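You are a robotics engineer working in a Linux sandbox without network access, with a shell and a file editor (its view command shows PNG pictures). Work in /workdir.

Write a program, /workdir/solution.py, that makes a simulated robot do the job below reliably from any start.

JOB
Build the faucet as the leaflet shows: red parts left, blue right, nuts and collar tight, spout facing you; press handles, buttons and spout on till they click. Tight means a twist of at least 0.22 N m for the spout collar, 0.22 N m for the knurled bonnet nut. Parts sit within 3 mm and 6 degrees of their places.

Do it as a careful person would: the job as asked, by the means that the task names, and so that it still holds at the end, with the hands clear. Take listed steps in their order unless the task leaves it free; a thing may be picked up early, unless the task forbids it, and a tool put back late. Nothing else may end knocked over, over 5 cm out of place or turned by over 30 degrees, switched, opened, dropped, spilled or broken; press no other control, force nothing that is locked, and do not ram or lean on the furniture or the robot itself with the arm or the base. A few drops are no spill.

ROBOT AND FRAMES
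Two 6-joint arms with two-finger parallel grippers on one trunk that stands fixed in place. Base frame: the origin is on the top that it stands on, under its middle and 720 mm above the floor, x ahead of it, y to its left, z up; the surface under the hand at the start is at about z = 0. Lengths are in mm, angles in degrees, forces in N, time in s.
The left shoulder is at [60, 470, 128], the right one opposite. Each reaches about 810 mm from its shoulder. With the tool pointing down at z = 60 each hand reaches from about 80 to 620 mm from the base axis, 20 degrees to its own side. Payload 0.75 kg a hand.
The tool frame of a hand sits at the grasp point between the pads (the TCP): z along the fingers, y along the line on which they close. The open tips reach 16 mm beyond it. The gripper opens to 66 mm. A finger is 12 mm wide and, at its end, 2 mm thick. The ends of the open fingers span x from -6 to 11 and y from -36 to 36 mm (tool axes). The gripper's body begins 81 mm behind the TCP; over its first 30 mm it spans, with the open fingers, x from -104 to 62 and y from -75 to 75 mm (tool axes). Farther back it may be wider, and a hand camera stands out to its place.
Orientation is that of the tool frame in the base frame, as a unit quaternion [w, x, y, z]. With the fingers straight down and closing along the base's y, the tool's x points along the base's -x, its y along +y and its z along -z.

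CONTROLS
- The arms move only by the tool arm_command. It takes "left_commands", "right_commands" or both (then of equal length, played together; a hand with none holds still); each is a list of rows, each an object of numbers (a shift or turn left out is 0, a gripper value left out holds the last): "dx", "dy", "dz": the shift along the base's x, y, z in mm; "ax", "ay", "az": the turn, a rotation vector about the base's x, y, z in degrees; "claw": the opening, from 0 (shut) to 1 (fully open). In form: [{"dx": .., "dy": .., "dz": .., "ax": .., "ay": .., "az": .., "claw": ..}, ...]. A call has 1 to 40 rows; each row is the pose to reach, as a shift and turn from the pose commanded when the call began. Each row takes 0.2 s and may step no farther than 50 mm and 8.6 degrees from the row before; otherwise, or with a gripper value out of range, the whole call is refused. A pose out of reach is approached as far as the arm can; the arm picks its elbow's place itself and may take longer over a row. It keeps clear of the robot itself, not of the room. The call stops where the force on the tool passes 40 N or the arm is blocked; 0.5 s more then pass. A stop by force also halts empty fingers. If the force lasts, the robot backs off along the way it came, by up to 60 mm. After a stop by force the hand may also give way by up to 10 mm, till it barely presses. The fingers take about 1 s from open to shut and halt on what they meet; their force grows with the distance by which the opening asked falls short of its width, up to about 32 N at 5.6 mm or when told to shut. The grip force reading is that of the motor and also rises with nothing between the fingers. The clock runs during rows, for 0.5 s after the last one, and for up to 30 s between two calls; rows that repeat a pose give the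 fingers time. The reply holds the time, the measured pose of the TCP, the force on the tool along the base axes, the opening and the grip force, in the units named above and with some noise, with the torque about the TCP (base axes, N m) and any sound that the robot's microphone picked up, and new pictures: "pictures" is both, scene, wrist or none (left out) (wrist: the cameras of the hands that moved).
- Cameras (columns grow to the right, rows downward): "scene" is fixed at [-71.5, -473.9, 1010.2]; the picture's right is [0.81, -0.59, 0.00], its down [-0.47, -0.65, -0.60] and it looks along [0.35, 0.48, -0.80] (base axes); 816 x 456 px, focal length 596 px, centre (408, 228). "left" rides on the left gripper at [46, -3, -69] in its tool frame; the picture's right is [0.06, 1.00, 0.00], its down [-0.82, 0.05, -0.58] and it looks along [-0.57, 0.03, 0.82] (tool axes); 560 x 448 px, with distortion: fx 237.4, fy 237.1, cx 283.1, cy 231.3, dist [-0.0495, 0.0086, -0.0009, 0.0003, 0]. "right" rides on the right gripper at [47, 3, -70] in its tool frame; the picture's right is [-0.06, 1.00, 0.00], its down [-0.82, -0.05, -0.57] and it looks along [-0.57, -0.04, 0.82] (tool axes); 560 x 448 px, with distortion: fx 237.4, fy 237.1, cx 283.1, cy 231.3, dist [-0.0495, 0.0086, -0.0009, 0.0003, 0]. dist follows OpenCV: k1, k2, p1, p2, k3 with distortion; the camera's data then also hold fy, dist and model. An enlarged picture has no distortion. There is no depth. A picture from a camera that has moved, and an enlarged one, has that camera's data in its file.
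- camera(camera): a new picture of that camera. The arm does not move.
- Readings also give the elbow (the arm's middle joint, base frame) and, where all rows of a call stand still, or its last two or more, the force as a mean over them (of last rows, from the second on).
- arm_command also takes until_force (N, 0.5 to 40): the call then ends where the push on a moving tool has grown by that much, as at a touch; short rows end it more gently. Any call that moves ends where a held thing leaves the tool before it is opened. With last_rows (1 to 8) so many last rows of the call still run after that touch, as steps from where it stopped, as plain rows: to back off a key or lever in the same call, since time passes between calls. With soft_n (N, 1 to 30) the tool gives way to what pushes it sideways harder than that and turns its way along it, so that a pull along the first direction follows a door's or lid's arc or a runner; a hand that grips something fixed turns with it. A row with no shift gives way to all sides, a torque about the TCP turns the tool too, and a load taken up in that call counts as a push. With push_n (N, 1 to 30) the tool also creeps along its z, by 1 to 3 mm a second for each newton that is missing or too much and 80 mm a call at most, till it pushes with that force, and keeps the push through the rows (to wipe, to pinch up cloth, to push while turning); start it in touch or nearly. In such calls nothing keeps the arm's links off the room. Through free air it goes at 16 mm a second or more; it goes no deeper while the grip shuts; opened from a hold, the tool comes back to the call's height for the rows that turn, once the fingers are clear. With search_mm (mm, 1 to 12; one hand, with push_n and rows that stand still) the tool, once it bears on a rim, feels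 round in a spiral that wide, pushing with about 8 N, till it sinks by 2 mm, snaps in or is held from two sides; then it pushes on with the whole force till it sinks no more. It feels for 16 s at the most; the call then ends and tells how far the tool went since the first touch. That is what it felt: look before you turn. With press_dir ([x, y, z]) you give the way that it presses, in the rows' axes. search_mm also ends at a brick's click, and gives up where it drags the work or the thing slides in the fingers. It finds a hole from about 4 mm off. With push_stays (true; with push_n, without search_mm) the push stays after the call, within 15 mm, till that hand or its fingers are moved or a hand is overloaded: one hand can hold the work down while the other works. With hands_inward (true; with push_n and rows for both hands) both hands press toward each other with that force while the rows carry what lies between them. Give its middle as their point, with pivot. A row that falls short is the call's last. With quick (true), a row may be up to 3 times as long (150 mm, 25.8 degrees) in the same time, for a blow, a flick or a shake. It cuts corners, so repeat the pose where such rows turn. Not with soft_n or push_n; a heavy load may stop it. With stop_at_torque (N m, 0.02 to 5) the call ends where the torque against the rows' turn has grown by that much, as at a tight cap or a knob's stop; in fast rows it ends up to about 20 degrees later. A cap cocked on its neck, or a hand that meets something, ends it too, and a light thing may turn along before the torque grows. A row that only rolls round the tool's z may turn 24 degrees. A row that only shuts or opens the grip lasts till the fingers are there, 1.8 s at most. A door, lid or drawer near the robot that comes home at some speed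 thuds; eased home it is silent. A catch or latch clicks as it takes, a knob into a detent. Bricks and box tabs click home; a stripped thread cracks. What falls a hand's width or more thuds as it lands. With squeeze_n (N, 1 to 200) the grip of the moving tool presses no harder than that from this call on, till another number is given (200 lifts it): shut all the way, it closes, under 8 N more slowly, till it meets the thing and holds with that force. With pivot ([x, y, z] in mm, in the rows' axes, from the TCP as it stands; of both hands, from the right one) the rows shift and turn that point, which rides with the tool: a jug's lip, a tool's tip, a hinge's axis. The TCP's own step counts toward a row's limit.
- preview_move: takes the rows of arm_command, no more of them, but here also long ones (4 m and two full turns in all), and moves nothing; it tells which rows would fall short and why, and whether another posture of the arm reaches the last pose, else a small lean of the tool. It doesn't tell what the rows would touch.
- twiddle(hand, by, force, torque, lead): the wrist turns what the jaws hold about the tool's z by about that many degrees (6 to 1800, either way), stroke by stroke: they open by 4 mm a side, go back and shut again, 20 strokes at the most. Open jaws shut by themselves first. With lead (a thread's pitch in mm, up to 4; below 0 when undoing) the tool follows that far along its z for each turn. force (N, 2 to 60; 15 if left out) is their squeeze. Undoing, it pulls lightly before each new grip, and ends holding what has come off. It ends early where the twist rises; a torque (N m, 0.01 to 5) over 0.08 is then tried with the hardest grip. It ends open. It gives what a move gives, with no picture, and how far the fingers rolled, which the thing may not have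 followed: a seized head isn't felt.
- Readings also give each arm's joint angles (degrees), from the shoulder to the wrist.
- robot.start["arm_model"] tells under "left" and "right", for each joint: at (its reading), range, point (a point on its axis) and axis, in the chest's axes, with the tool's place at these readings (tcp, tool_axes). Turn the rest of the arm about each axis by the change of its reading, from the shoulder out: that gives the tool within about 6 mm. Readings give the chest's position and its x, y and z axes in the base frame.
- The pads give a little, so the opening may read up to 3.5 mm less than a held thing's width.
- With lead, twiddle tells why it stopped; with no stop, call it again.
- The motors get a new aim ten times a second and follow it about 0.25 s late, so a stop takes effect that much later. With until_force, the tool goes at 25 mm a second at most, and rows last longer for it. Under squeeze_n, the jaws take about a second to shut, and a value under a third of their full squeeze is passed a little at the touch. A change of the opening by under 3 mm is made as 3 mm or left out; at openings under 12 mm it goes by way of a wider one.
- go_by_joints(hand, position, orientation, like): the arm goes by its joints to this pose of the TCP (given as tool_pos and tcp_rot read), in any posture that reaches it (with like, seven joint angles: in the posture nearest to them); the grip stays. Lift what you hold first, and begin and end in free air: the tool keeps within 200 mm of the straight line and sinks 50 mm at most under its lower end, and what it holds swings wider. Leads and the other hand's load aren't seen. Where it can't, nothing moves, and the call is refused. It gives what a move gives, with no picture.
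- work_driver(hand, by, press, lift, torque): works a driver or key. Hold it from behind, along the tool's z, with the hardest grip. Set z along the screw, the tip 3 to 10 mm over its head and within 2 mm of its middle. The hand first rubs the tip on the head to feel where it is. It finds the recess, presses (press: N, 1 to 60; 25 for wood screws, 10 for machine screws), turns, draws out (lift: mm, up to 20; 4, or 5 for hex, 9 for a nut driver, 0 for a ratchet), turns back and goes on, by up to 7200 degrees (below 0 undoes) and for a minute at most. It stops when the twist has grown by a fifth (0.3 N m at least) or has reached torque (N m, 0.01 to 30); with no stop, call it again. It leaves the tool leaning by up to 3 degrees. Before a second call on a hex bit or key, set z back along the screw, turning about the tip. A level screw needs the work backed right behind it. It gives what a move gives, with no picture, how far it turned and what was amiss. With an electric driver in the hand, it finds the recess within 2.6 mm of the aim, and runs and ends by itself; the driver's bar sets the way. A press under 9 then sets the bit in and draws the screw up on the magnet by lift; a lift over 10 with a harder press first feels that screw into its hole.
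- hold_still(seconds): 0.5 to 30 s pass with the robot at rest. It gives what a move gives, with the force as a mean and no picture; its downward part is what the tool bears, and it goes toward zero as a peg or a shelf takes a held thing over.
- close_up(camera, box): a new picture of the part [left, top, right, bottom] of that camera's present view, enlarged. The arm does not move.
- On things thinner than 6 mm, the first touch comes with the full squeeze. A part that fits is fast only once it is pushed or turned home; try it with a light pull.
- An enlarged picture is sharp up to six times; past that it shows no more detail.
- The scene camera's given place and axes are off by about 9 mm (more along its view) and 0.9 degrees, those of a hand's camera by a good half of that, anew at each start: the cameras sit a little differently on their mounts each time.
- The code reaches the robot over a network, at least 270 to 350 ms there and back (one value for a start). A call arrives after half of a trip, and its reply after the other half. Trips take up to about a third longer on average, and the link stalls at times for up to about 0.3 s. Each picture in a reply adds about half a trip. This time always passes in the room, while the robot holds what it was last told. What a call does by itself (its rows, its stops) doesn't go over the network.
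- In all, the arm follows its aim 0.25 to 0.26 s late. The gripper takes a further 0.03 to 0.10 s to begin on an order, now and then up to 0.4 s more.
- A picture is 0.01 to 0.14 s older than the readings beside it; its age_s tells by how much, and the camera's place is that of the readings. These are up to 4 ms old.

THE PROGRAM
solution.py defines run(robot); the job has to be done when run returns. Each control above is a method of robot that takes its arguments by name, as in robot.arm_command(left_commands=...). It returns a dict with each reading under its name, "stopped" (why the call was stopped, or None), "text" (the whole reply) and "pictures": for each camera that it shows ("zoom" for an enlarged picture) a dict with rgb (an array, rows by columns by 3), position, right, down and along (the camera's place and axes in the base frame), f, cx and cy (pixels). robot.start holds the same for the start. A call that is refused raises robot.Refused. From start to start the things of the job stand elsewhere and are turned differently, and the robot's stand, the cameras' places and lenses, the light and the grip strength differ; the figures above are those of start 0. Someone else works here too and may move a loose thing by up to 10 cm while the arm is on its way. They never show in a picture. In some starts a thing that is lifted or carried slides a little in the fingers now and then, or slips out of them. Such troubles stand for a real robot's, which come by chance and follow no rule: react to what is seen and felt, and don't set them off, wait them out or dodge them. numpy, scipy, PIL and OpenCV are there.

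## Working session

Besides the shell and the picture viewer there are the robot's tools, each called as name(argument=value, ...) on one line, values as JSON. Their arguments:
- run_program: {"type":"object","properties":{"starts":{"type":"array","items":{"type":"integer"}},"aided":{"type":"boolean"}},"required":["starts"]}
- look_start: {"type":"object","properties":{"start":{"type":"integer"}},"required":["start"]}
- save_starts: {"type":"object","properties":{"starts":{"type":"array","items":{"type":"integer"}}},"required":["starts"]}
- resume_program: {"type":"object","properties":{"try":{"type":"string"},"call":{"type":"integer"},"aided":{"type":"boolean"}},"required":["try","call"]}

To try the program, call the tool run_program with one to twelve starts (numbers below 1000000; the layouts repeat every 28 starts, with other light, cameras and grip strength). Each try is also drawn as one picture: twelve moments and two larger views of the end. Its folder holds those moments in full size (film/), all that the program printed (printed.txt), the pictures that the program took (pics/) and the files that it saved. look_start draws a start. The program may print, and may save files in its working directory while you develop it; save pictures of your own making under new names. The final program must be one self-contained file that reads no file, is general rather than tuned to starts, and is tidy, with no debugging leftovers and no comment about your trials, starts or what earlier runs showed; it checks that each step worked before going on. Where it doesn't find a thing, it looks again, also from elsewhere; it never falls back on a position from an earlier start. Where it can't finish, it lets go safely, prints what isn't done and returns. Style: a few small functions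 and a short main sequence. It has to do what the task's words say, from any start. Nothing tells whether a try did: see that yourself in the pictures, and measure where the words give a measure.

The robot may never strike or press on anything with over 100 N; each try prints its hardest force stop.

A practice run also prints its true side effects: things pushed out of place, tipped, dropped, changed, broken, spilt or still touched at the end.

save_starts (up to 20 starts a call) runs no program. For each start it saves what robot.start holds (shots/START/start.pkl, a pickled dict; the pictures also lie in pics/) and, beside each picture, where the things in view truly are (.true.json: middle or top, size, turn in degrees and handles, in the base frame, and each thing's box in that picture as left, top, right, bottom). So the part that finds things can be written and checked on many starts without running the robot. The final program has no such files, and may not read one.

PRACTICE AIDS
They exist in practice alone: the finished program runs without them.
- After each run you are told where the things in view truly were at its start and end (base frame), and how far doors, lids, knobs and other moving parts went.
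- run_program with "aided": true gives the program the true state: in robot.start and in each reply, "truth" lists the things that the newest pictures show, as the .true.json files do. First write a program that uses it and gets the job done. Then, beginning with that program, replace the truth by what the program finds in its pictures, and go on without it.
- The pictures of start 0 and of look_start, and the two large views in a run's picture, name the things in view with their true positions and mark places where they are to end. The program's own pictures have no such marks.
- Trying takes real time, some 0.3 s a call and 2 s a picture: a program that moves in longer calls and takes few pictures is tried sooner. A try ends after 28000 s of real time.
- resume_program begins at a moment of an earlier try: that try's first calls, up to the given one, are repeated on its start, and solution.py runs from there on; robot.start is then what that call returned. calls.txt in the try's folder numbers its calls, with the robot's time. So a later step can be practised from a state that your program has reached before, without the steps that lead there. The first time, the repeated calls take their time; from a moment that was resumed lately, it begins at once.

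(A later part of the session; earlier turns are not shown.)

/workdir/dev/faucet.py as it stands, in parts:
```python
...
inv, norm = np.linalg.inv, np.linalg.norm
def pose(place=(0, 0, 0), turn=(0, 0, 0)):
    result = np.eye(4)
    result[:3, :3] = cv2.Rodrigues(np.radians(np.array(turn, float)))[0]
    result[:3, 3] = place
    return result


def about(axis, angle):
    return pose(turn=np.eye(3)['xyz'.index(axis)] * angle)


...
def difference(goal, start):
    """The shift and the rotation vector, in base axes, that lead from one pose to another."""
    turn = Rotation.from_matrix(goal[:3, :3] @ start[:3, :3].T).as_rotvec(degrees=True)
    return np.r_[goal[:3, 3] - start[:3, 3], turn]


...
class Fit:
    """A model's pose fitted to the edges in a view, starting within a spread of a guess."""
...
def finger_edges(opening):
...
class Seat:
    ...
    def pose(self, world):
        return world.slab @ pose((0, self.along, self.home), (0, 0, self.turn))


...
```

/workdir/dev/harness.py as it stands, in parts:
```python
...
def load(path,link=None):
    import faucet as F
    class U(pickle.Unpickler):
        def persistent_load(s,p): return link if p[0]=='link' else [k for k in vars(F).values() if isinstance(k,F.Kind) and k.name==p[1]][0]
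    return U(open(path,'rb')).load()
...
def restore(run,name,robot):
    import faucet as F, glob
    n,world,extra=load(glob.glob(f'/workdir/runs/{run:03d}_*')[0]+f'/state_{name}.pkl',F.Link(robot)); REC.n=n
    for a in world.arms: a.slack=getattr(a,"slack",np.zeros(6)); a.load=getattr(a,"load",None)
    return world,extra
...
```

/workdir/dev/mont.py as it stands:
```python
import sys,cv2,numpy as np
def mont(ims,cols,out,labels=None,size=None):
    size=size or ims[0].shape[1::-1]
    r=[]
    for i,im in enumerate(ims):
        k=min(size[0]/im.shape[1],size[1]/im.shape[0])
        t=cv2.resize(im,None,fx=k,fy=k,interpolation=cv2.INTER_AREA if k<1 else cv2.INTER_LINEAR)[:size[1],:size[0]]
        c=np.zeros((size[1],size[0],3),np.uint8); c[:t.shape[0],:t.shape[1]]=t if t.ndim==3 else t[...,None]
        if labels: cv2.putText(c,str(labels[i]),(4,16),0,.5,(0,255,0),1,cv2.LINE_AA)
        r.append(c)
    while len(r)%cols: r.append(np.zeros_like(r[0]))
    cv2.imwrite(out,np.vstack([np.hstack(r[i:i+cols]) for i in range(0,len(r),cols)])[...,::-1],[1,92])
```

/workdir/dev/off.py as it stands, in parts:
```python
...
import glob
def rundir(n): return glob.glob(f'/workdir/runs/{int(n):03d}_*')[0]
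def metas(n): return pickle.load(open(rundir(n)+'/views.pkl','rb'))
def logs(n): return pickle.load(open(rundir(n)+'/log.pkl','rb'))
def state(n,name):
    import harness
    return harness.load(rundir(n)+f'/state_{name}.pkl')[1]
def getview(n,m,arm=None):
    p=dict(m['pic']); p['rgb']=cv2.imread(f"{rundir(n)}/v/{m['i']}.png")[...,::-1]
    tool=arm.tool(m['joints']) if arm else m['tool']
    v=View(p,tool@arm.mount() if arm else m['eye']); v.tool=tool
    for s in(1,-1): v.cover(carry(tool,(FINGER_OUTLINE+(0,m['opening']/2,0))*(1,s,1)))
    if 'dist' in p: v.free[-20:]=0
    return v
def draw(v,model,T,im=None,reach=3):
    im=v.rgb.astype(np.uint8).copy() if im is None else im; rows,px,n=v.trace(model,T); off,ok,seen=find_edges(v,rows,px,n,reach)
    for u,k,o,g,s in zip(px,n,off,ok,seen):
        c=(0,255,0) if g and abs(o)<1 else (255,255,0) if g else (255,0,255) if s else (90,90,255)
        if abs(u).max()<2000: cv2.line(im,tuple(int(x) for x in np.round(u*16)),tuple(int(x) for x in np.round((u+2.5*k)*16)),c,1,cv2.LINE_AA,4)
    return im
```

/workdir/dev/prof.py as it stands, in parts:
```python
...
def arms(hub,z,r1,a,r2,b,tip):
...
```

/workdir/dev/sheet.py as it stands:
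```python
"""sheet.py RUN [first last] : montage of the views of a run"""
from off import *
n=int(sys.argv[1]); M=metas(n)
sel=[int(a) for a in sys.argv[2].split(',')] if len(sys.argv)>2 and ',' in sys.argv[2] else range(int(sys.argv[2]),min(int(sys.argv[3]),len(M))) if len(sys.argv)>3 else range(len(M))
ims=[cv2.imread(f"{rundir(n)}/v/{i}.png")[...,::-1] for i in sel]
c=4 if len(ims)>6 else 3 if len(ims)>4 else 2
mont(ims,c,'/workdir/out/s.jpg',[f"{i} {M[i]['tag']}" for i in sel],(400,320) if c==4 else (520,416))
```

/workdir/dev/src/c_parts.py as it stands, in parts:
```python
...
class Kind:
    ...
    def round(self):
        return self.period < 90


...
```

run_program(starts=[1,3], aided=true)

```text
start 1: the program ran to its end; ended at 692 s after 288 calls; force stops 0; side effects: none; picture: runs/026_start1/film.png
truly, at the start (base frame, mm): faucet deck plate middle [339.0, 391.0, 6.0], turned -3.0 degrees; red valve cartridge middle [171.0, -252.0, 33.0], turned 165.0 degrees; handle dome middle [126.0, 229.0, 16.0], turned 147.0 degrees; blue valve cartridge middle [188.0, -376.0, 33.0], turned 178.0 degrees; handle dome middle [157.0, 65.0, 16.0], turned -113.0 degrees; spout collar middle [429.0, 24.0, 14.0], turned 80.0 degrees; knurled bonnet nut middle [336.0, 145.0, 10.0], turned 53.0 degrees; cross handle middle [488.0, -489.0, 17.0], turned 158.0 degrees; red index button middle [411.0, -276.0, 9.0], turned 107.0 degrees; knurled bonnet nut middle [414.0, 200.0, 10.0], turned 175.0 degrees; cross handle middle [267.0, -626.0, 17.0], turned -31.0 degrees; blue index button middle [166.0, -591.0, 9.0], turned 63.0 degrees; gooseneck spout middle [391.0, -453.0, 120.0], turned -4.0 degrees; faucet parts block middle [310.0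, -391.0, 20.0], turned -94.0 degrees; leaflet middle [583.0, -7.0, 133.0], turned -87.0 degrees
truly, at the end (base frame, mm): faucet deck plate middle [339.0, 391.0, 6.0], turned -3.0 degrees; red valve cartridge middle [171.0, -252.0, 33.0], turned 165.0 degrees; handle dome middle [126.0, 229.0, 16.0], turned 147.0 degrees; blue valve cartridge middle [188.0, -376.0, 33.0], turned 178.0 degrees; handle dome middle [157.0, 65.0, 16.0], turned -113.0 degrees; spout collar middle [429.0, 24.0, 14.0], turned 80.0 degrees; knurled bonnet nut middle [336.0, 145.0, 10.0], turned 53.0 degrees; cross handle middle [488.0, -489.0, 17.0], turned 158.0 degrees; red index button middle [411.0, -276.0, 9.0], turned 107.0 degrees; knurled bonnet nut middle [414.0, 200.0, 10.0], turned 175.0 degrees; cross handle middle [267.0, -626.0, 17.0], turned -31.0 degrees; blue index button middle [166.0, -591.0, 9.0], turned 63.0 degrees; gooseneck spout middle [391.0, -453.0, 120.0], turned -4.0 degrees; faucet parts block middle [310.0, -391.0, 20.0], turned -94.0 degrees; leaflet middle [583.0, -7.0, 133.0], turned -87.0 degrees

start 3: the program ran to its end; ended at 649 s after 258 calls; force stops 0; side effects: none; picture: runs/026_start3/film.png
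truly, at the start (base frame, mm): faucet deck plate middle [391.0, -118.0, 6.0], turned -97.0 degrees; red valve cartridge middle [381.0, -338.0, 33.0], turned 72.0 degrees; handle dome middle [78.0, -196.0, 16.0], turned -19.0 degrees; blue valve cartridge middle [191.0, -542.0, 33.0], turned -113.0 degrees; handle dome middle [147.0, 59.0, 16.0], turned 0.0 degrees; spout collar middle [364.0, 185.0, 14.0], turned -157.0 degrees; knurled bonnet nut middle [238.0, 176.0, 10.0], turned 115.0 degrees; cross handle middle [207.0, -671.0, 17.0], turned -6.0 degrees; knurled bonnet nut middle [486.0, 265.0, 10.0], turned 111.0 degrees; cross handle middle [301.0, -674.0, 17.0], turned 138.0 degrees; gooseneck spout middle [434.0, -593.0, 120.0], turned 2.0 degrees; faucet parts block middle [347.0, -540.0, 20.0], turned -88.0 degrees; leaflet middle [578.0, -190.0, 133.0], turned -91.0 degrees
truly, at the end (base frame, mm): faucet deck plate middle [391.0, -118.0, 6.0], turned -97.0 degrees; red valve cartridge middle [381.0, -338.0, 33.0], turned 72.0 degrees; handle dome middle [78.0, -196.0, 16.0], turned -19.0 degrees; blue valve cartridge middle [191.0, -542.0, 33.0], turned -113.0 degrees; handle dome middle [147.0, 59.0, 16.0], turned 0.0 degrees; knurled bonnet nut middle [238.0, 176.0, 10.0], turned 115.0 degrees; cross handle middle [207.0, -671.0, 17.0], turned -6.0 degrees; red index button middle [435.0, -219.0, 9.0], turned 14.0 degrees; knurled bonnet nut middle [486.0, 265.0, 10.0], turned 111.0 degrees; cross handle middle [301.0, -674.0, 17.0], turned 138.0 degrees; blue index button middle [170.0, -271.0, 9.0], turned 55.0 degrees; gooseneck spout middle [434.0, -593.0, 120.0], turned 2.0 degrees; leaflet middle [578.0, -190.0, 133.0], turned -91.0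 degrees; faucet parts block middle [347.0, -540.0, 20.0], turned -88.0 degrees
```

```bash
cd /workdir; ls runs | tail -4; cut -c1-230 runs/026_start1/dbg.txt | head -120; tail -3 runs/026_start1/dbg.txt;  tail -3 runs/026_start3/dbg.txt
```

```text
024_start0
025_start0
026_start1
026_start3
[3 7s] slab right True [ 289.77 -146.83] [ 57.97  18.09  42.34   0.1  120.17  46.27]
[5 13s] slab right True [ 288.63 -146.84] [ 35.72  14.12  53.73  17.23 117.55 -52.33]
[8 22s] slab right True [ 288.82 -146.43] [ 79.93  -6.1   80.62 -18.61 102.99 135.2 ]
[11 34s] slab right True [ 288.63 -146.09] [  53.89    4.63   62.26    0.4   108.81 -108.71]
[15 49s]       slide [ 2.24  7.91 11.7 ] miss [-0.44  0.69  5.   -0.59  0.07  0.23] F [ 0.  -2.3 -4.2] {}
[16 50s] slab left False [ 288.63 -146.09] [-73.38   1.56  67.3    1.39  80.43 -48.08]
[18 56s] slab left True [ 288.59 -146.01] [-43.56  13.22  56.29 -28.12  93.    64.49]
[21 66s] slab left True [ 288.21 -145.39] [ -95.72   13.21   53.08   26.51   93.12 -133.51]
[24 78s] slab left False [ 288.21 -145.39] [-67.93  25.28  37.95  -1.69  92.76 112.67]
[27 88s]   IDENT v 9 red 85 [ 417.05 -292.51] -> ('red button', array([ 417.85, -294.27,    0.  ])) idge:0.24 tton:0.64 1.3s
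[28 88s]   IDENT v 10 grey 5101 [401.2  375.84] -> ('deck plate', array([347.06, 381.53,   0.  ])) late:0.85 late:0.43 late:0.44 late:0.80 2.0s
[29 88s]   IDENT v 11 grey 676 [162.21  57.93] -> None llar:0.23 dome:0.44 ndle:0.18 ndle:0.17 ndle:0.17 2.8s
[30 88s]   IDENT v 12 grey 395 [142.17 213.93] -> None llar:0.22 dome:0.13 ndle:0.19 ndle:0.19 ndle:0.18 4.2s
[31 88s]   IDENT v 13 grey 319 [442.01   7.17] -> ('collar', array([435.78,  12.77,   0.  ])) llar:0.62 dome:0.27 ndle:0.22 ndle:0.24 ndle:0.21 3.3s
[32 88s]   IDENT v 14 grey 16 [ 58.   -17.18] -> None llar:0.21 dome:0.16 ndle:0.24 ndle:0.20 ndle:0.16 3.0s
[33 88s]   IDENT v 15 brass 406 [340.37 136.29] -> ('nut', array([343.18, 135.27,   0.  ])) nut:0.69 1.4s
[34 88s]   IDENT v 16 brass 311 [422.24 192.47] -> ('nut', array([422.28, 190.16,   0.  ])) nut:0.62 1.2s
[34 88s] SCAN left [267.19 183.85 335.12] [-55.     3.62  64.34   1.8  113.24   0.99] sees 108 wall -895 missing ['block', 'red cartridge', 'blue cartridge', 'blue button', 'dome', 'handle']
[37 107s]   IDENT v 18 grey 620 [133.82 223.42] -> None llar:0.28 dome:0.44 ndle:0.16 ndle:0.13 ndle:0.13 2.4s
[38 107s]   IDENT v 19 grey 351 [165.57  54.91] -> None llar:0.20 dome:0.41 ndle:0.16 ndle:0.16 ndle:0.14 3.2s
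[38 107s] SCAN left [188.72 290.42 332.33] [-54.53 -17.06  87.98   0.29 118.38   0.46] sees 125 wall -895 missing ['block', 'red cartridge', 'blue cartridge', 'blue button', 'dome', 'handle']
[42 120s]   IDENT v 21 pale 7308 [  6.37 157.75] -> None lock:0.13 lock:0.13 lock:0.14 lock:0.14 1.8s
[43 120s]   IDENT v 22 red 159 [ 420.27 -275.91] -> None idge:0.18 tton:0.85 1.5s
[44 120s]   IDENT v 23 grey 501 [160.33  65.71] -> None llar:0.29 dome:0.42 ndle:0.16 ndle:0.21 ndle:0.18 2.3s
[44 120s] SCAN right [251.77 -94.83 309.24] [ 63.18  18.37  49.6   -0.7  113.33   3.68] sees 72 wall -895 missing ['block', 'red cartridge', 'blue cartridge', 'blue button', 'dome', 'handle']
[47 128s]   IDENT v 25 red 146 [ 417.33 -275.89] -> None idge:0.19 tton:0.80 1.2s
[48 128s]   IDENT v 26 grey 658 [159.98  67.08] -> None llar:0.19 dome:0.40 ndle:0.15 ndle:0.17 ndle:0.16 2.8s
[49 128s]   IDENT v 27 grey 88 [117.55 225.87] -> None llar:0.44 dome:0.00 ndle:0.14 ndle:0.16 ndle:0.23 2.8s
[49 128s] SCAN right [295.28 -94.57 314.27] [ 58.14  25.51  37.38  -0.6  118.     3.43] sees 75 wall -895 missing ['block', 'red cartridge', 'blue cartridge', 'blue button', 'dome', 'handle']
[52 143s] SCAN left [422.63 193.59 298.48] [-37.43   7.59  68.62   0.31  84.8    0.67] sees 31 wall -895 missing ['block', 'red cartridge', 'blue cartridge', 'blue button', 'dome', 'handle']
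[56 151s]   IDENT v 30 red 116 [ 418.84 -275.88] -> None idge:0.23 tton:0.81 1.3s
[57 151s]   IDENT v 31 grey 532 [161.42  63.99] -> None llar:0.23 dome:0.46 ndle:0.18 ndle:0.20 ndle:0.18 3.1s
[58 151s]   IDENT v 32 grey 402 [ 432.68 -375.35] -> None llar:0.18 dome:0.17 ndle:0.15 ndle:0.13 ndle:0.13 3.2s
[59 151s]   IDENT v 33 grey 20 [ 63.06 -24.98] -> None llar:0.13 dome:0.17 ndle:0.21 ndle:0.16 ndle:0.19 3.5s
[59 151s] SCAN right [ 268.73 -137.39  309.26] [ 57.93  10.75  60.44  -0.2  109.71   3.63] sees 68 wall -895 missing ['block', 'red cartridge', 'blue cartridge', 'blue button', 'dome', 'handle']
[62 163s]   IDENT v 35 red 113 [ 417.68 -276.05] -> None idge:0.22 tton:0.77 1.4s
[63 163s]   IDENT v 36 grey 525 [161.37  63.43] -> None llar:0.22 dome:0.49 ndle:0.18 ndle:0.15 ndle:0.15 3.5s
[64 163s]   IDENT v 37 grey 438 [ 432.59 -379.59] -> None llar:0.12 dome:0.18 ndle:0.14 ndle:0.13 ndle:0.12 3.4s
[65 163s]   IDENT v 38 grey 25 [ 63.4  -25.23] -> None llar:0.14 dome:0.13 ndle:0.21 ndle:0.19 ndle:0.19 3.4s
[65 163s] SCAN right [ 275.89 -143.78  316.27] [ 56.83  10.42  59.46  -0.8  110.32   3.43] sees 74 wall -895 missing ['block', 'red cartridge', 'blue cartridge', 'blue button', 'dome', 'handle']
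[68 176s]   IDENT v 40 red 131 [ 421.05 -276.12] -> None idge:0.21 tton:0.85 1.2s
[69 176s]   IDENT v 41 red 35 [ 181.27 -247.7 ] -> None idge:0.55 tton:0.61 1.5s
[70 176s]   IDENT v 42 grey 276 [ 437.69 -372.41] -> None llar:0.20 dome:0.12 ndle:0.11 ndle:0.15 ndle:0.13 2.8s
[71 176s]   IDENT v 43 grey 136 [175.14  61.01] -> None llar:0.29 dome:0.13 ndle:0.22 ndle:0.23 ndle:0.21 2.8s
[71 176s] SCAN right [ 211.67 -141.38  318.58] [ 65.4    3.85  67.51  -0.5  108.54   3.6 ] sees 67 wall -895 missing ['block', 'red cartridge', 'blue cartridge', 'blue button', 'dome', 'handle']
[74 192s] SCAN left [446.19 165.19 290.73] [-38.31  15.    59.77   0.1   85.83   0.69] sees 25 wall -895 missing ['block', 'red cartridge', 'blue cartridge', 'blue button', 'dome', 'handle']
[76 195s] SCAN left [447.52 145.88 302.  ] [-40.02  18.6   52.25   0.31  89.05   0.98] sees 21 wall -895 missing ['block', 'red cartridge', 'blue cartridge', 'blue button', 'dome', 'handle']
[80 203s]   IDENT v 47 red 88 [ 417.18 -275.43] -> None idge:0.25 tton:0.78 1.4s
[81 203s]   IDENT v 48 grey 432 [158.91  60.39] -> None llar:0.27 dome:0.44 ndle:0.17 ndle:0.17 ndle:0.13 2.9s
[82 203s]   IDENT v 49 grey 402 [ 433.84 -380.85] -> None llar:0.14 dome:0.13 ndle:0.12 ndle:0.13 ndle:0.13 3.1s
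[83 203s]   IDENT v 50 grey 250 [ 434.87 -439.09] -> None llar:0.16 dome:0.21 ndle:0.20 ndle:0.23 ndle:0.21 3.3s
[84 203s]   IDENT v 51 grey 107 [ 392.5  -377.57] -> None llar:0.17 dome:0.15 ndle:0.15 ndle:0.20 ndle:0.16 2.8s
[85 203s]   IDENT v 52 grey 47 [ 60.51 -33.46] -> None llar:0.12 dome:0.16 ndle:0.15 ndle:0.19 ndle:0.11 3.1s
[85 203s] SCAN right [ 269.25 -176.44  310.38] [ 54.66   3.39  69.72  -0.4  107.39   3.26] sees 75 wall -895 missing ['block', 'red cartridge', 'blue cartridge', 'blue button', 'dome', 'handle']
[88 219s]   IDENT v 54 red 79 [ 417.31 -275.67] -> None idge:0.21 tton:0.78 1.2s
[89 219s]   IDENT v 55 grey 503 [161.43  61.82] -> None llar:0.19 dome:0.41 ndle:0.15 ndle:0.17 ndle:0.13 2.7s
[90 219s]   IDENT v 56 grey 289 [ 433.11 -379.12] -> None llar:0.17 dome:0.14 ndle:0.15 ndle:0.12 ndle:0.13 2.9s
[91 219s]   IDENT v 57 grey 266 [ 430.78 -437.55] -> None llar:0.17 dome:0.24 ndle:0.18 ndle:0.21 ndle:0.20 3.3s
[92 219s]   IDENT v 58 grey 68 [ 59.49 -35.48] -> None llar:0.13 dome:0.09 ndle:0.15 ndle:0.14 ndle:0.09 3.5s
[92 219s] SCAN right [ 278.69 -180.05  315.69] [ 53.17   3.87  68.07  -0.5  107.96   3.27] sees 76 wall -895 missing ['block', 'red cartridge', 'blue cartridge', 'blue button', 'dome', 'handle']
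[95 240s] SCAN left [454.04 121.08 292.01] [-41.47  24.12  45.4   -0.11  90.79   1.12] sees 20 wall -895 missing ['block', 'red cartridge', 'blue cartridge', 'blue button', 'dome', 'handle']
[99 247s]   IDENT v 61 red 212 [ 179.76 -255.48] -> None idge:0.55 tton:0.72 1.3s
[100 247s]   IDENT v 62 red 92 [ 417.08 -275.04] -> None idge:0.22 tton:0.74 1.7s
[101 247s]   IDENT v 63 grey 237 [ 442.01 -436.4 ] -> None llar:0.20 dome:0.15 ndle:0.19 ndle:0.16 ndle:0.22 3.2s
[102 247s]   IDENT v 64 grey 179 [ 438.14 -374.86] -> None llar:0.14 dome:0.17 ndle:0.14 ndle:0.14 ndle:0.11 3.3s
[102 247s] SCAN right [ 231.9  -183.28  313.2 ] [ 59.14  -2.03  75.56  -0.3  106.67   3.54] sees 70 wall -895 missing ['block', 'red cartridge', 'blue cartridge', 'blue button', 'dome', 'handle']
[105 264s] SCAN left [385.5  161.72 330.22] [-43.54  -0.33  75.55   0.27  74.88   0.46] sees 18 wall -895 missing ['block', 'red cartridge', 'blue cartridge', 'blue button', 'dome', 'handle']
[107 266s] SCAN left [456.22 163.28 295.94] [-37.79  17.37  55.26   0.16  87.67   0.8 ] sees 23 wall -895 missing ['block', 'red cartridge', 'blue cartridge', 'blue button', 'dome', 'handle']
[109 269s] SCAN left [454.85 126.67 300.12] [-41.16  23.66  44.59   0.42  91.66   0.65] sees 20 wall -895 missing ['block', 'red cartridge', 'blue cartridge', 'blue button', 'dome', 'handle']
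[111 272s] SCAN left [458.73 184.88 307.23] [-35.51  14.87  56.9   -0.1   87.82   0.99] sees 21 wall -895 missing ['block', 'red cartridge', 'blue cartridge', 'blue button', 'dome', 'handle']
[115 279s]   IDENT v 70 red 246 [ 179.36 -257.82] -> None idge:0.56 tton:0.59 1.4s
[116 279s]   IDENT v 71 red 69 [ 414.92 -275.05] -> None idge:0.21 tton:0.88 1.4s
[117 279s]   IDENT v 72 grey 447 [160.38  60.17] -> None llar:0.25 dome:0.42 ndle:0.16 ndle:0.15 ndle:0.16 2.8s
[118 279s]   IDENT v 73 grey 384 [ 419.79 -462.82] -> None llar:0.14 dome:0.23 ndle:0.20 ndle:0.21 ndle:0.19 3.2s
[119 279s]   IDENT v 74 grey 305 [ 432.82 -377.81] -> None llar:0.14 dome:0.15 ndle:0.14 ndle:0.14 ndle:0.14 3.6s
[120 279s]   IDENT v 75 grey 193 [ 432.12 -431.29] -> None llar:0.17 dome:0.24 ndle:0.19 ndle:0.20 ndle:0.19 3.5s
[121 279s]   IDENT v 76 grey 85 [ 392.44 -371.02] -> None llar:0.15 dome:0.17 ndle:0.16 ndle:0.18 ndle:0.18 3.1s
[122 279s]   IDENT v 77 grey 82 [ 57.62 -40.94] -> None llar:0.12 dome:0.09 ndle:0.21 ndle:0.18 ndle:0.08 3.2s
[122 279s] SCAN right [ 272.74 -208.17  310.72] [ 51.06  -1.37  75.3   -0.4  106.57   3.46] sees 76 wall -895 missing ['block', 'red cartridge', 'blue cartridge', 'blue button', 'dome', 'handle']
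[125 300s]   IDENT v 79 red 227 [ 179.01 -259.14] -> None idge:0.47 tton:0.63 1.3s
[126 300s]   IDENT v 80 red 58 [ 414.87 -275.8 ] -> None idge:0.25 tton:0.92 1.6s
[127 300s]   IDENT v 81 grey 485 [161.36  59.12] -> None llar:0.23 dome:0.49 ndle:0.13 ndle:0.14 ndle:0.13 3.3s
[128 300s]   IDENT v 82 grey 426 [ 419.05 -461.87] -> None llar:0.13 dome:0.21 ndle:0.21 ndle:0.16 ndle:0.19 3.3s
[129 300s]   IDENT v 83 grey 232 [ 431.3  -374.58] -> None llar:0.15 dome:0.12 ndle:0.17 ndle:0.16 ndle:0.15 2.9s
[130 300s]   IDENT v 84 grey 122 [ 56.94 -42.31] -> None llar:0.11 dome:0.12 ndle:0.20 ndle:0.14 ndle:0.16 3.6s
[131 300s]   IDENT v 85 grey 112 [ 501.11 -500.08] -> None llar:0.18 dome:0.10 ndle:0.18 ndle:0.20 ndle:0.22 3.3s
[132 300s]   IDENT v 86 grey 98 [ 429.47 -428.43] -> None llar:0.21 dome:0.21 ndle:0.20 ndle:0.20 ndle:0.19 3.1s
[133 300s]   IDENT v 87 grey 77 [ 391.1  -376.81] -> None llar:0.16 dome:0.17 ndle:0.19 ndle:0.17 ndle:0.21 3.2s
[133 300s] SCAN right [ 277.07 -216.88  318.56] [ 49.6   -2.25  74.73  -0.5  107.21   3.4 ] sees 79 wall -895 missing ['block', 'red cartridge', 'blue cartridge', 'blue button', 'dome', 'handle']
[136 326s]   IDENT v 89 grey 41 [414.81  37.15] -> None llar:0.70 dome:0.19 1.3s
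[136 326s] SCAN right [ 459.4  -136.75  281.4 ] [39.98 22.88 50.69 -0.39 87.63  3.08] sees 26 wall -895 missing ['block', 'red cartridge', 'blue cartridge', 'blue button', 'dome', 'handle']
[139 330s]   IDENT v 91 grey 40 [ 537.5  -229.35] -> None llar:0.19 dome:0.22 ndle:0.18 ndle:0.22 ndle:0.14 2.7s
[139 330s] SCAN right [ 394.44 -161.66  329.43] [42.8   1.19 74.03 -0.35 74.28  3.7 ] sees 24 wall -895 missing ['block', 'red cartridge', 'blue cartridge', 'blue button', 'dome', 'handle']
[142 336s]   IDENT v 93 pale 6088 [ 310.23 -384.63] -> ('block', array([ 317.75, -398.14,    0.  ])) lock:0.24 lock:0.26 lock:0.59 lock:0.49 1.8s
[143 336s]   IDENT v 94 red 212 [ 179.22 -255.06] -> None idge:0.49 tton:0.69 1.6s
[144 336s]   IDENT v 95 red 70 [ 420.   -275.07] -> None idge:0.24 tton:0.82 1.7s
[144 336s] SCAN right [ 264.   -174.73  316.26] [ 55.56  10.67  59.72  -0.51 119.82   3.06] sees 78 wall -895 missing ['red cartridge', 'blue cartridge', 'blue button', 'dome', 'handle']
[148 350s]   IDENT v 97 red 64 [ 169.62 -271.18] -> ('red cartridge', array([ 172.89, -278.13,    0.  ])) idge:0.64 tton:0.33 1.3s
[149 350s]   IDENT v 98 grey 1246 [163.11  50.07] -> ('dome', array([158.07,  52.13,   0.  ])) llar:0.15 dome:0.51 ndle:0.16 ndle:0.15 ndle:0.15 3.3s
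[149 350s] SCAN left [ 21.91 122.58 295.05] [-96.39 -13.9   94.22   0.3   79.88   0.91] sees 26 wall -945 missing ['blue cartridge', 'blue button', 'dome', 'handle']
[152 365s]       slide [ 3.08 -0.65 14.02] miss [ 1.    3.26  0.75  0.24 -0.29 -0.  ] F [-12.8 -10.7  -9.4] {}
[154 366s]   IDENT v 100 grey 35 [415.    37.22] -> None llar:0.70 dome:0.23 1.6s
[154 366s] SCAN right [ 461.29 -129.18  293.93] [40.52 25.04 45.   -0.51 90.25  3.62] sees 26 wall -945 missing ['blue cartridge', 'blue button', 'dome', 'handle']
[156 370s] SCAN right [ 455.32 -177.07  297.33] [36.64 15.64 58.52 -0.28 85.85  3.04] sees 26 wall -945 missing ['blue cartridge', 'blue button', 'dome', 'handle']
[159 380s] SCAN left [ 18.41 130.8  299.98] [-97.02 -15.3   94.63   0.11  80.67   0.88] sees 26 wall -955 missing ['blue cartridge', 'blue button', 'dome', 'handle']
[162 389s] SCAN right [ 459.04 -164.33  281.21] [37.6  18.59 57.08 -0.4  85.93  3.4 ] sees 26 wall -955 missing ['blue cartridge', 'blue button', 'dome', 'handle']
[165 393s]   IDENT v 105 grey 142 [ 54.73 -45.44] -> None llar:0.13 dome:0.14 ndle:0.17 ndle:0.15 ndle:0.17 2.7s
[165 393s] SCAN right [ 273.92 -231.44  320.92] [ 48.4   -5.24  77.58  -0.6  106.56   3.4 ] sees 71 wall -955 missing ['blue cartridge', 'blue button', 'dome', 'handle']
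[168 398s]   IDENT v 107 grey 768 [ 506.79 -513.27] -> ('handle', array([ 497.13, -501.35,    0.  ])) llar:0.22 dome:0.25 ndle:0.51 ndle:0.45 ndle:0.47 2.9s
[169 398s]   IDENT v 108 grey 63 [ 62.28 -33.17] -> None llar:0.15 dome:0.14 ndle:0.16 ndle:0.10 ndle:0.17 3.0s
[169 398s] SCAN right [ 318.93 -198.69  310.18] [ 46.59  14.25  56.01  -0.6  120.24   3.29] sees 78 wall -955 missing ['blue cartridge', 'blue button', 'dome', 'handle']
[172 406s]   IDENT v 110 grey 80 [ 60.7  -35.93] -> None llar:0.17 dome:0.15 ndle:0.18 ndle:0.18 ndle:0.16 3.0s
[172 406s] SCAN right [ 303.55 -199.44  313.47] [ 48.26  12.16  58.32  -0.59 120.42   3.36] sees 83 wall -955 missing ['blue cartridge', 'blue button', 'dome', 'handle']
[175 412s]   IDENT v 112 grey 479 [131.48 219.74] -> None llar:0.32 dome:0.38 ndle:0.18 ndle:0.18 ndle:0.14 2.6s
[176 412s]   IDENT v 113 grey 207 [ 54.71 -45.17] -> None llar:0.12 dome:0.12 ndle:0.14 ndle:0.10 ndle:0.07 3.1s
[176 412s] SCAN right [ 311.04 -233.95  317.61] [ 43.57   0.15  72.17  -0.7  107.69   3.27] sees 70 wall -955 missing ['blue cartridge', 'blue button', 'dome', 'handle']
[179 420s]   IDENT v 115 blue 28 [ 196.29 -373.15] -> ('blue button', array([ 193.21, -382.23,   -0.  ])) idge:0.30 tton:0.64 1.3s
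[180 420s]   IDENT v 116 grey 29 [ 59.8  -37.79] -> None llar:0.12 dome:0.11 ndle:0.18 ndle:0.18 ndle:0.11 3.2s
[180 420s] SCAN right [ 260.05 -209.01  313.59] [ 52.8    3.76  69.22  -0.6  117.22   3.1 ] sees 79 wall -955 missing ['blue cartridge', 'dome', 'handle']
[183 429s]   IDENT v 118 grey 356 [135.03 242.41] -> ('dome', array([133.57, 231.94,   0.  ])) llar:0.24 dome:0.52 ndle:0.12 ndle:0.15 ndle:0.14 2.5s
[288 691s] SCORE leaflet 6,z0,a-1; red button 20,z0; deck plate 12,z0,a180; collar 13,z0; nut 12,z0; nut 13,z0; block 11,z0,a-1; spout 9,z-0,a-1; red cartridge 26,z0; dome 13,z0; handle 15,z0,a0; blue button 211,z-0; dome 8,z0; handle 12,z0,a-1; blue cartridge 10,z0 MISSING [] wall -955 slab [ 283.04 -139.36] views 177
[288 691s] SNAP surveyed
[288 691s] real 472.0249786376953
[258 649s] SCORE leaflet 2,z0,a-0; red button 2,z-0; deck plate 3,z0,a180; dome 4,z0; collar 3,z0; nut 3,z0; nut 3,z0; red cartridge 3,z0; dome 3,z0; blue button 3,z0; block 2,z0,a-1; spout 3,z-0,a-1; blue cartridge 1,z0; handle 1,z0,a4; handle 1,z0,a-2 MISSING [] wall -975 slab [ 284.94 -240.7 ] views 153
[258 649s] SNAP surveyed
[258 649s] real 435.2270610332489
```

```bash
cd /workdir; python3 - <<'E'
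def sub(f,a,b):
    s=open(f).read(); assert a in s,(f,a); open(f,'w').write(s.replace(a,b))
sub('dev/off.py',"def rundir(n): return glob.glob(f'/workdir/runs/{int(n):03d}_*')[0]","def rundir(n):\n    a,_,b=str(n).partition(':'); return glob.glob(f'/workdir/runs/{int(a):03d}_start{b or \"*\"}')[0]")
sub('dev/sheet.py',"n=int(sys.argv[1])","n=sys.argv[1]")
sub('dev/harness.py',"glob.glob(f'/workdir/runs/{run:03d}_*')[0]","glob.glob('/workdir/runs/%03d_start%s'%(int(str(run).split(':')[0]),(str(run)+':*').split(':')[1]))[0]")
E
dev/py dev/sheet.py 26:1 4,5,6,7,11,18,23,36,61,114,115,107,14,93,97,118
```

```text
(no output)
```

View /workdir/out/s.jpg

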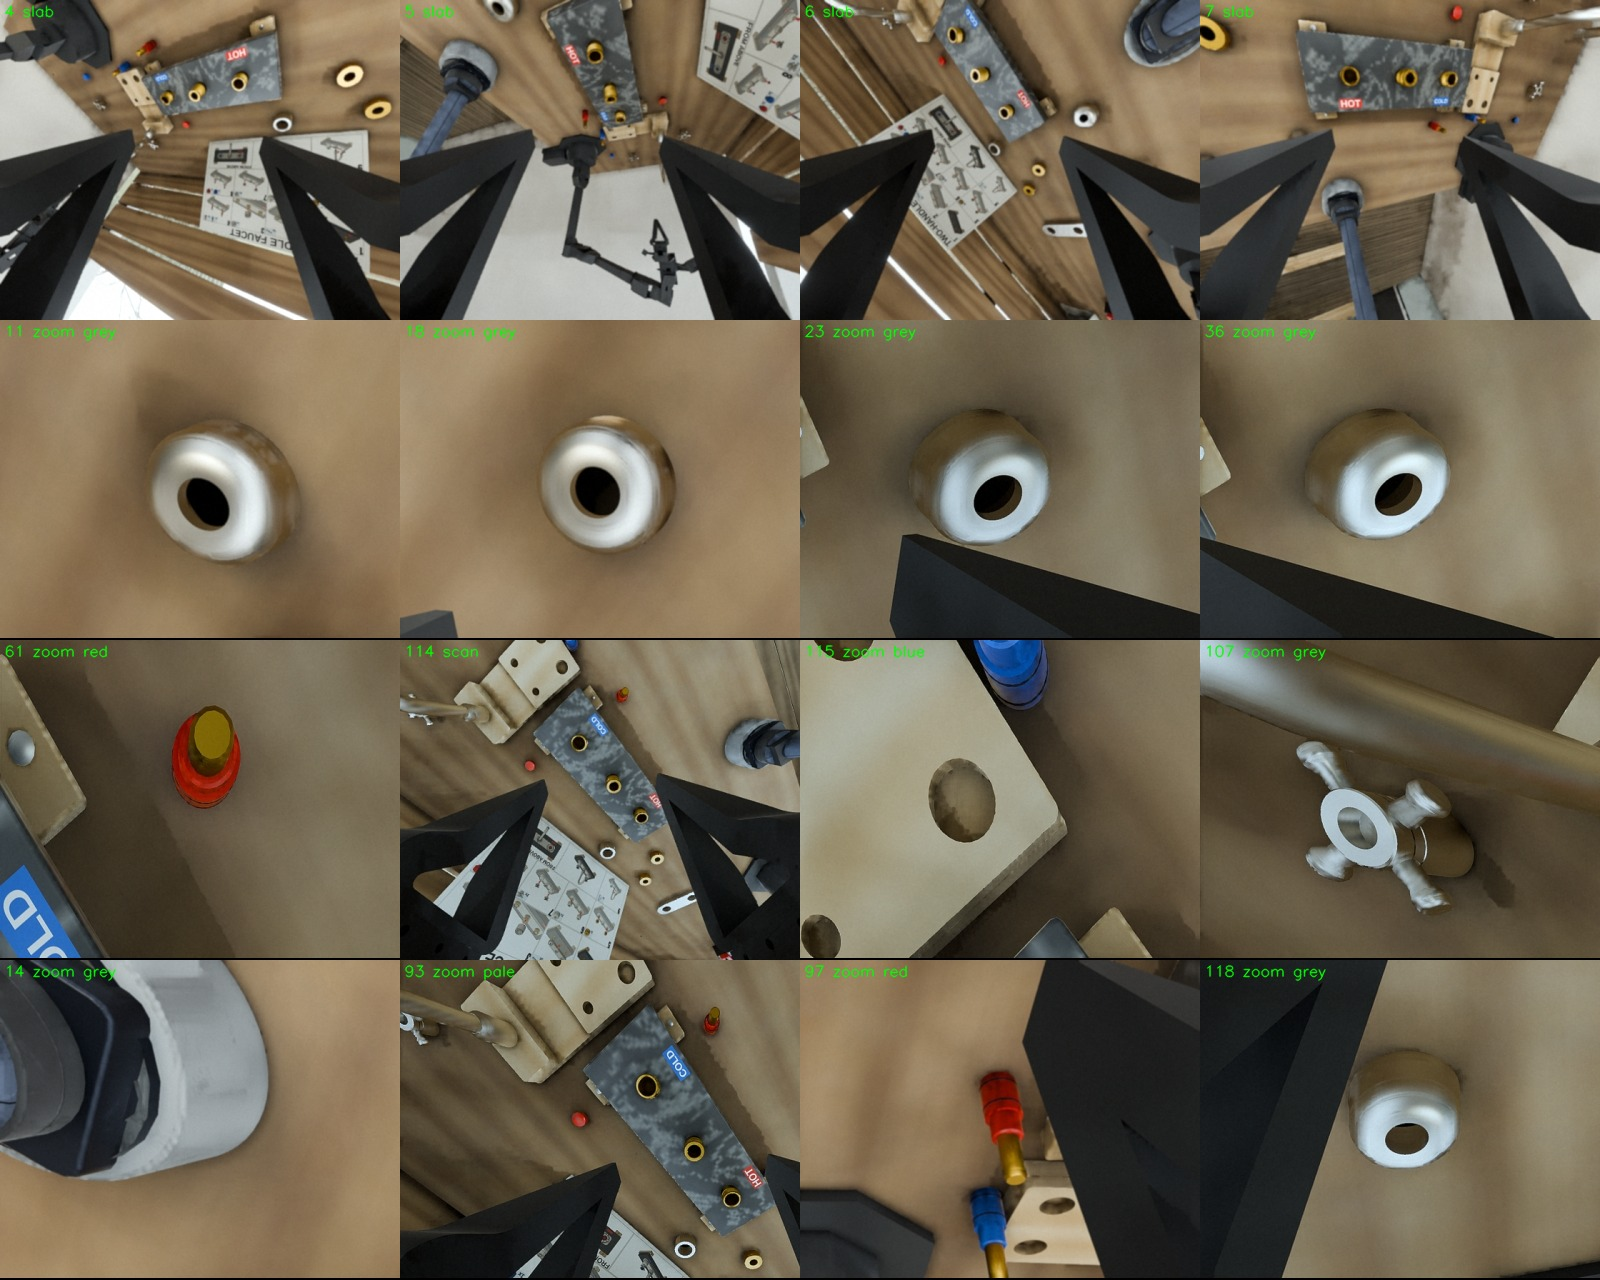

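```bash
cd /workdir; cat > /tmp/a.py <<'E'
from off import *
from scipy.spatial.transform import Rotation as Ro
for s in (0,1,2,3,4,5,6,7,29):
    d=pickle.load(open(f'shots/{s}/start.pkl','rb'))
    for side in ('left','right'):
        p=d['pictures'][side]; q=d[side+'_tcp_rot']; T=np.eye(4); T[:3,:3]=Ro.from_quat([*q[1:],q[0]]).as_matrix(); T[:3,3]=d[side+'_tool_pos']
        E=np.eye(4); E[:3,:3]=np.c_[p['right'],p['down'],p['along']]; E[:3,3]=p['position']
        sign=1 if side=='left' else -1
        usual = pose((47, -3 * sign, -70), (-1.05 * sign, -35.1, -3.35 * sign))@about('z',90)
        print(s,side,difference(inv(T)@E,usual),round(p['f'],1),round(p['cx'],1),round(p['cy'],1),p['dist'][:2])
for r in ('26:1','26:3',13):
    w=state(r,'surveyed')
    for a in w.arms: print(r,a.side,a.error,len(a.sightings))
M=metas('26:1'); w=state('26:1','surveyed'); ims=[]
for i in (4,5,6,7):
    m=M[i]; a=w.arms[0]; v=getview('26:1',m,a)
    f=Fit(v,slab_edges,w.slab,(20,20,20,5,5,5)); print(i,f.share,f.count,difference(f.pose,w.slab))
    im=draw(v,slab_edges,f.pose); rows=finger_edges(m['opening']); v2=getview('26:1',m,a); v2.free[:]=1; im=draw(v2,lambda e:rows,v.tool,im); ims.append(im)
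mont(ims,2,'out/s.jpg',None,(700,560))
E
dev/py /tmp/a.py; grep slab runs/026_start1/dbg.txt | tail -12 | cut -c1-150
```

```text
0 left [-0.77  0.21  1.43 -0.02  0.01  0.06] 237.4 283.1 231.3 [-0.05  0.01]
0 right [-0.31  1.5  -0.05  0.05  0.04  0.02] 237.4 283.1 231.3 [-0.05  0.01]
1 left [-0.19  0.26 -0.16 -0.08  0.04  0.07] 237.4 283.1 231.3 [-0.05  0.01]
1 right [-1.15 -0.66 -0.27 -0.    0.05  0.03] 237.4 283.1 231.3 [-0.05  0.01]
2 left [ 0.36  0.23 -0.24 -0.06  0.04 -0.04] 237.4 283.1 231.3 [-0.05  0.01]
2 right [ 0.44  1.07  0.2  -0.01 -0.01 -0.1 ] 237.4 283.1 231.3 [-0.05  0.01]
3 left [0.34 0.84 0.06 0.01 0.11 0.17] 237.4 283.1 231.3 [-0.05  0.01]
3 right [ 0.84  1.55 -0.14 -0.04  0.07  0.09] 237.4 283.1 231.3 [-0.05  0.01]
4 left [ 0.11  0.53  0.16 -0.03  0.16  0.03] 237.4 283.1 231.3 [-0.05  0.01]
4 right [-0.02  1.52 -0.07 -0.02  0.09  0.03] 237.4 283.1 231.3 [-0.05  0.01]
5 left [ 0.36  0.58 -0.03 -0.01  0.02 -0.  ] 237.4 283.1 231.3 [-0.05  0.01]
5 right [-1.16  0.26  0.04 -0.03  0.1  -0.05] 237.4 283.1 231.3 [-0.05  0.01]
6 left [ 0.26  0.47  0.05  0.04  0.14 -0.05] 237.4 283.1 231.3 [-0.05  0.01]
6 right [-1.25 -0.93  0.04  0.06  0.05 -0.11] 237.4 283.1 231.3 [-0.05  0.01]
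7 left [ 0.04  0.21  0.03  0.03 -0.03  0.01] 237.4 283.1 231.3 [-0.05  0.01]
7 right [-1.22 -1.58 -0.06  0.   -0.05  0.02] 237.4 283.1 231.3 [-0.05  0.01]
29 left [-0.4   0.32  0.05 -0.03  0.01 -0.1 ] 237.4 283.1 231.3 [-0.05  0.01]
29 right [-1.15 -1.29 -0.15  0.06 -0.11 -0.07] 237.4 283.1 231.3 [-0.05  0.01]
26:1 left [ 0.39 -0.05  0.01 -0.83  0.75 -1.03 -0.   -0.14 -0.04  0.01 -0.   -0.   -3.11  1.9   7.87 -0.46 -0.08  0.05 -0.01  1.13 -0.31] 9
26:1 right [-0.46 -0.78  0.67  1.76 -0.66 -4.17  0.    0.    0.15 -0.01 -0.18 -0.    4.31  1.25 -4.08  0.3  -0.07 -0.06  0.01 -1.13 -0.23] 11
26:3 left [-0.59  0.23  0.14  1.71 -0.44  0.14 -0.    0.04 -0.19 -0.08  0.05 -0.   -4.   -3.6   1.11 -0.09  0.69 -0.06  0.03 -1.57  0.67] 11
26:3 right [ 0.88 -0.13  0.37 -2.71 -0.39  1.64  0.    0.17 -0.07 -0.09 -0.1   0.    2.94 -5.59  1.15  0.46 -0.37  0.01 -0.03  1.58  0.25] 11
13 left [ -0.09   0.41  -0.3    1.79   1.76  -0.87  -0.    -0.16   0.09   0.05   0.12  -0.     5.25   3.66 -11.83  -0.29  -0.3   -0.07   0.1   -0.87  -0.4 ] 11
13 right [ 0.79  0.49 -0.02 -0.97 -0.55  1.57 -0.   -0.1  -0.07  0.03  0.07 -0.    7.23  1.96 -9.15 -0.01  0.01  0.06 -0.09  0.87 -0.13] 10
4 0.5217391304347826 120 [0.52 0.42 0.51 0.54 0.94 0.27]
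5 0.49130434782608695 113 [-0.95 -2.57 -4.61 -0.81  1.16  0.32]
6 0.5446808510638298 128 [-1.04  0.67  1.37 -0.01  1.24 -0.07]
7 0.5107142857142857 143 [ 0.56  0.66  1.83  0.39 -0.24  0.09]
[24 78s] slab left False [ 288.21 -145.39] [-67.93  25.28  37.95  -1.69  92.76 112.67]
[266 602s] slab right True [ 285.82 -142.24] [49.72  2.72 98.33 -1.   79.85 42.72]
[268 609s] slab right True [ 285.48 -141.11] [ 74.87  14.19  82.64 -20.5   90.15 -37.35]
[271 621s] slab right True [ 285.47 -141.08] [ 38.16   0.64 105.54  20.8   73.13 106.57]
[273 630s] slab right True [ 285.23 -141.02] [60.84 22.5  70.97 -0.9  89.93 -6.76]
[275 638s] slab right True [ 285.53 -140.85] [  54.54   23.34   67.83   -0.22  110.43 -124.16]
[279 655s] slab left True [ 285.32 -140.37] [-69.84  27.48  62.49   1.58  69.83 -40.04]
[281 662s] slab left True [ 284.21 -140.21] [-84.89  30.17  63.95  28.9   64.87  34.7 ]
[284 674s] slab left True [ 283.03 -139.33] [ -58.63   43.76   38.81  -22.12   82.36 -113.71]
[286 684s] slab left True [ 282.91 -139.3 ] [-72.5   41.34  41.45   0.5   68.11  11.5 ]
[288 691s] slab left True [ 283.04 -139.36] [-69.47  27.47  57.08  -1.68  78.65 131.62]
[288 691s] SCORE leaflet 6,z0,a-1; red button 20,z0; deck plate 12,z0,a180; collar 13,z0; nut 12,z0; nut 13,z0; block 11,z0,a-1; spout 9,z-0,a-1; red 
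```

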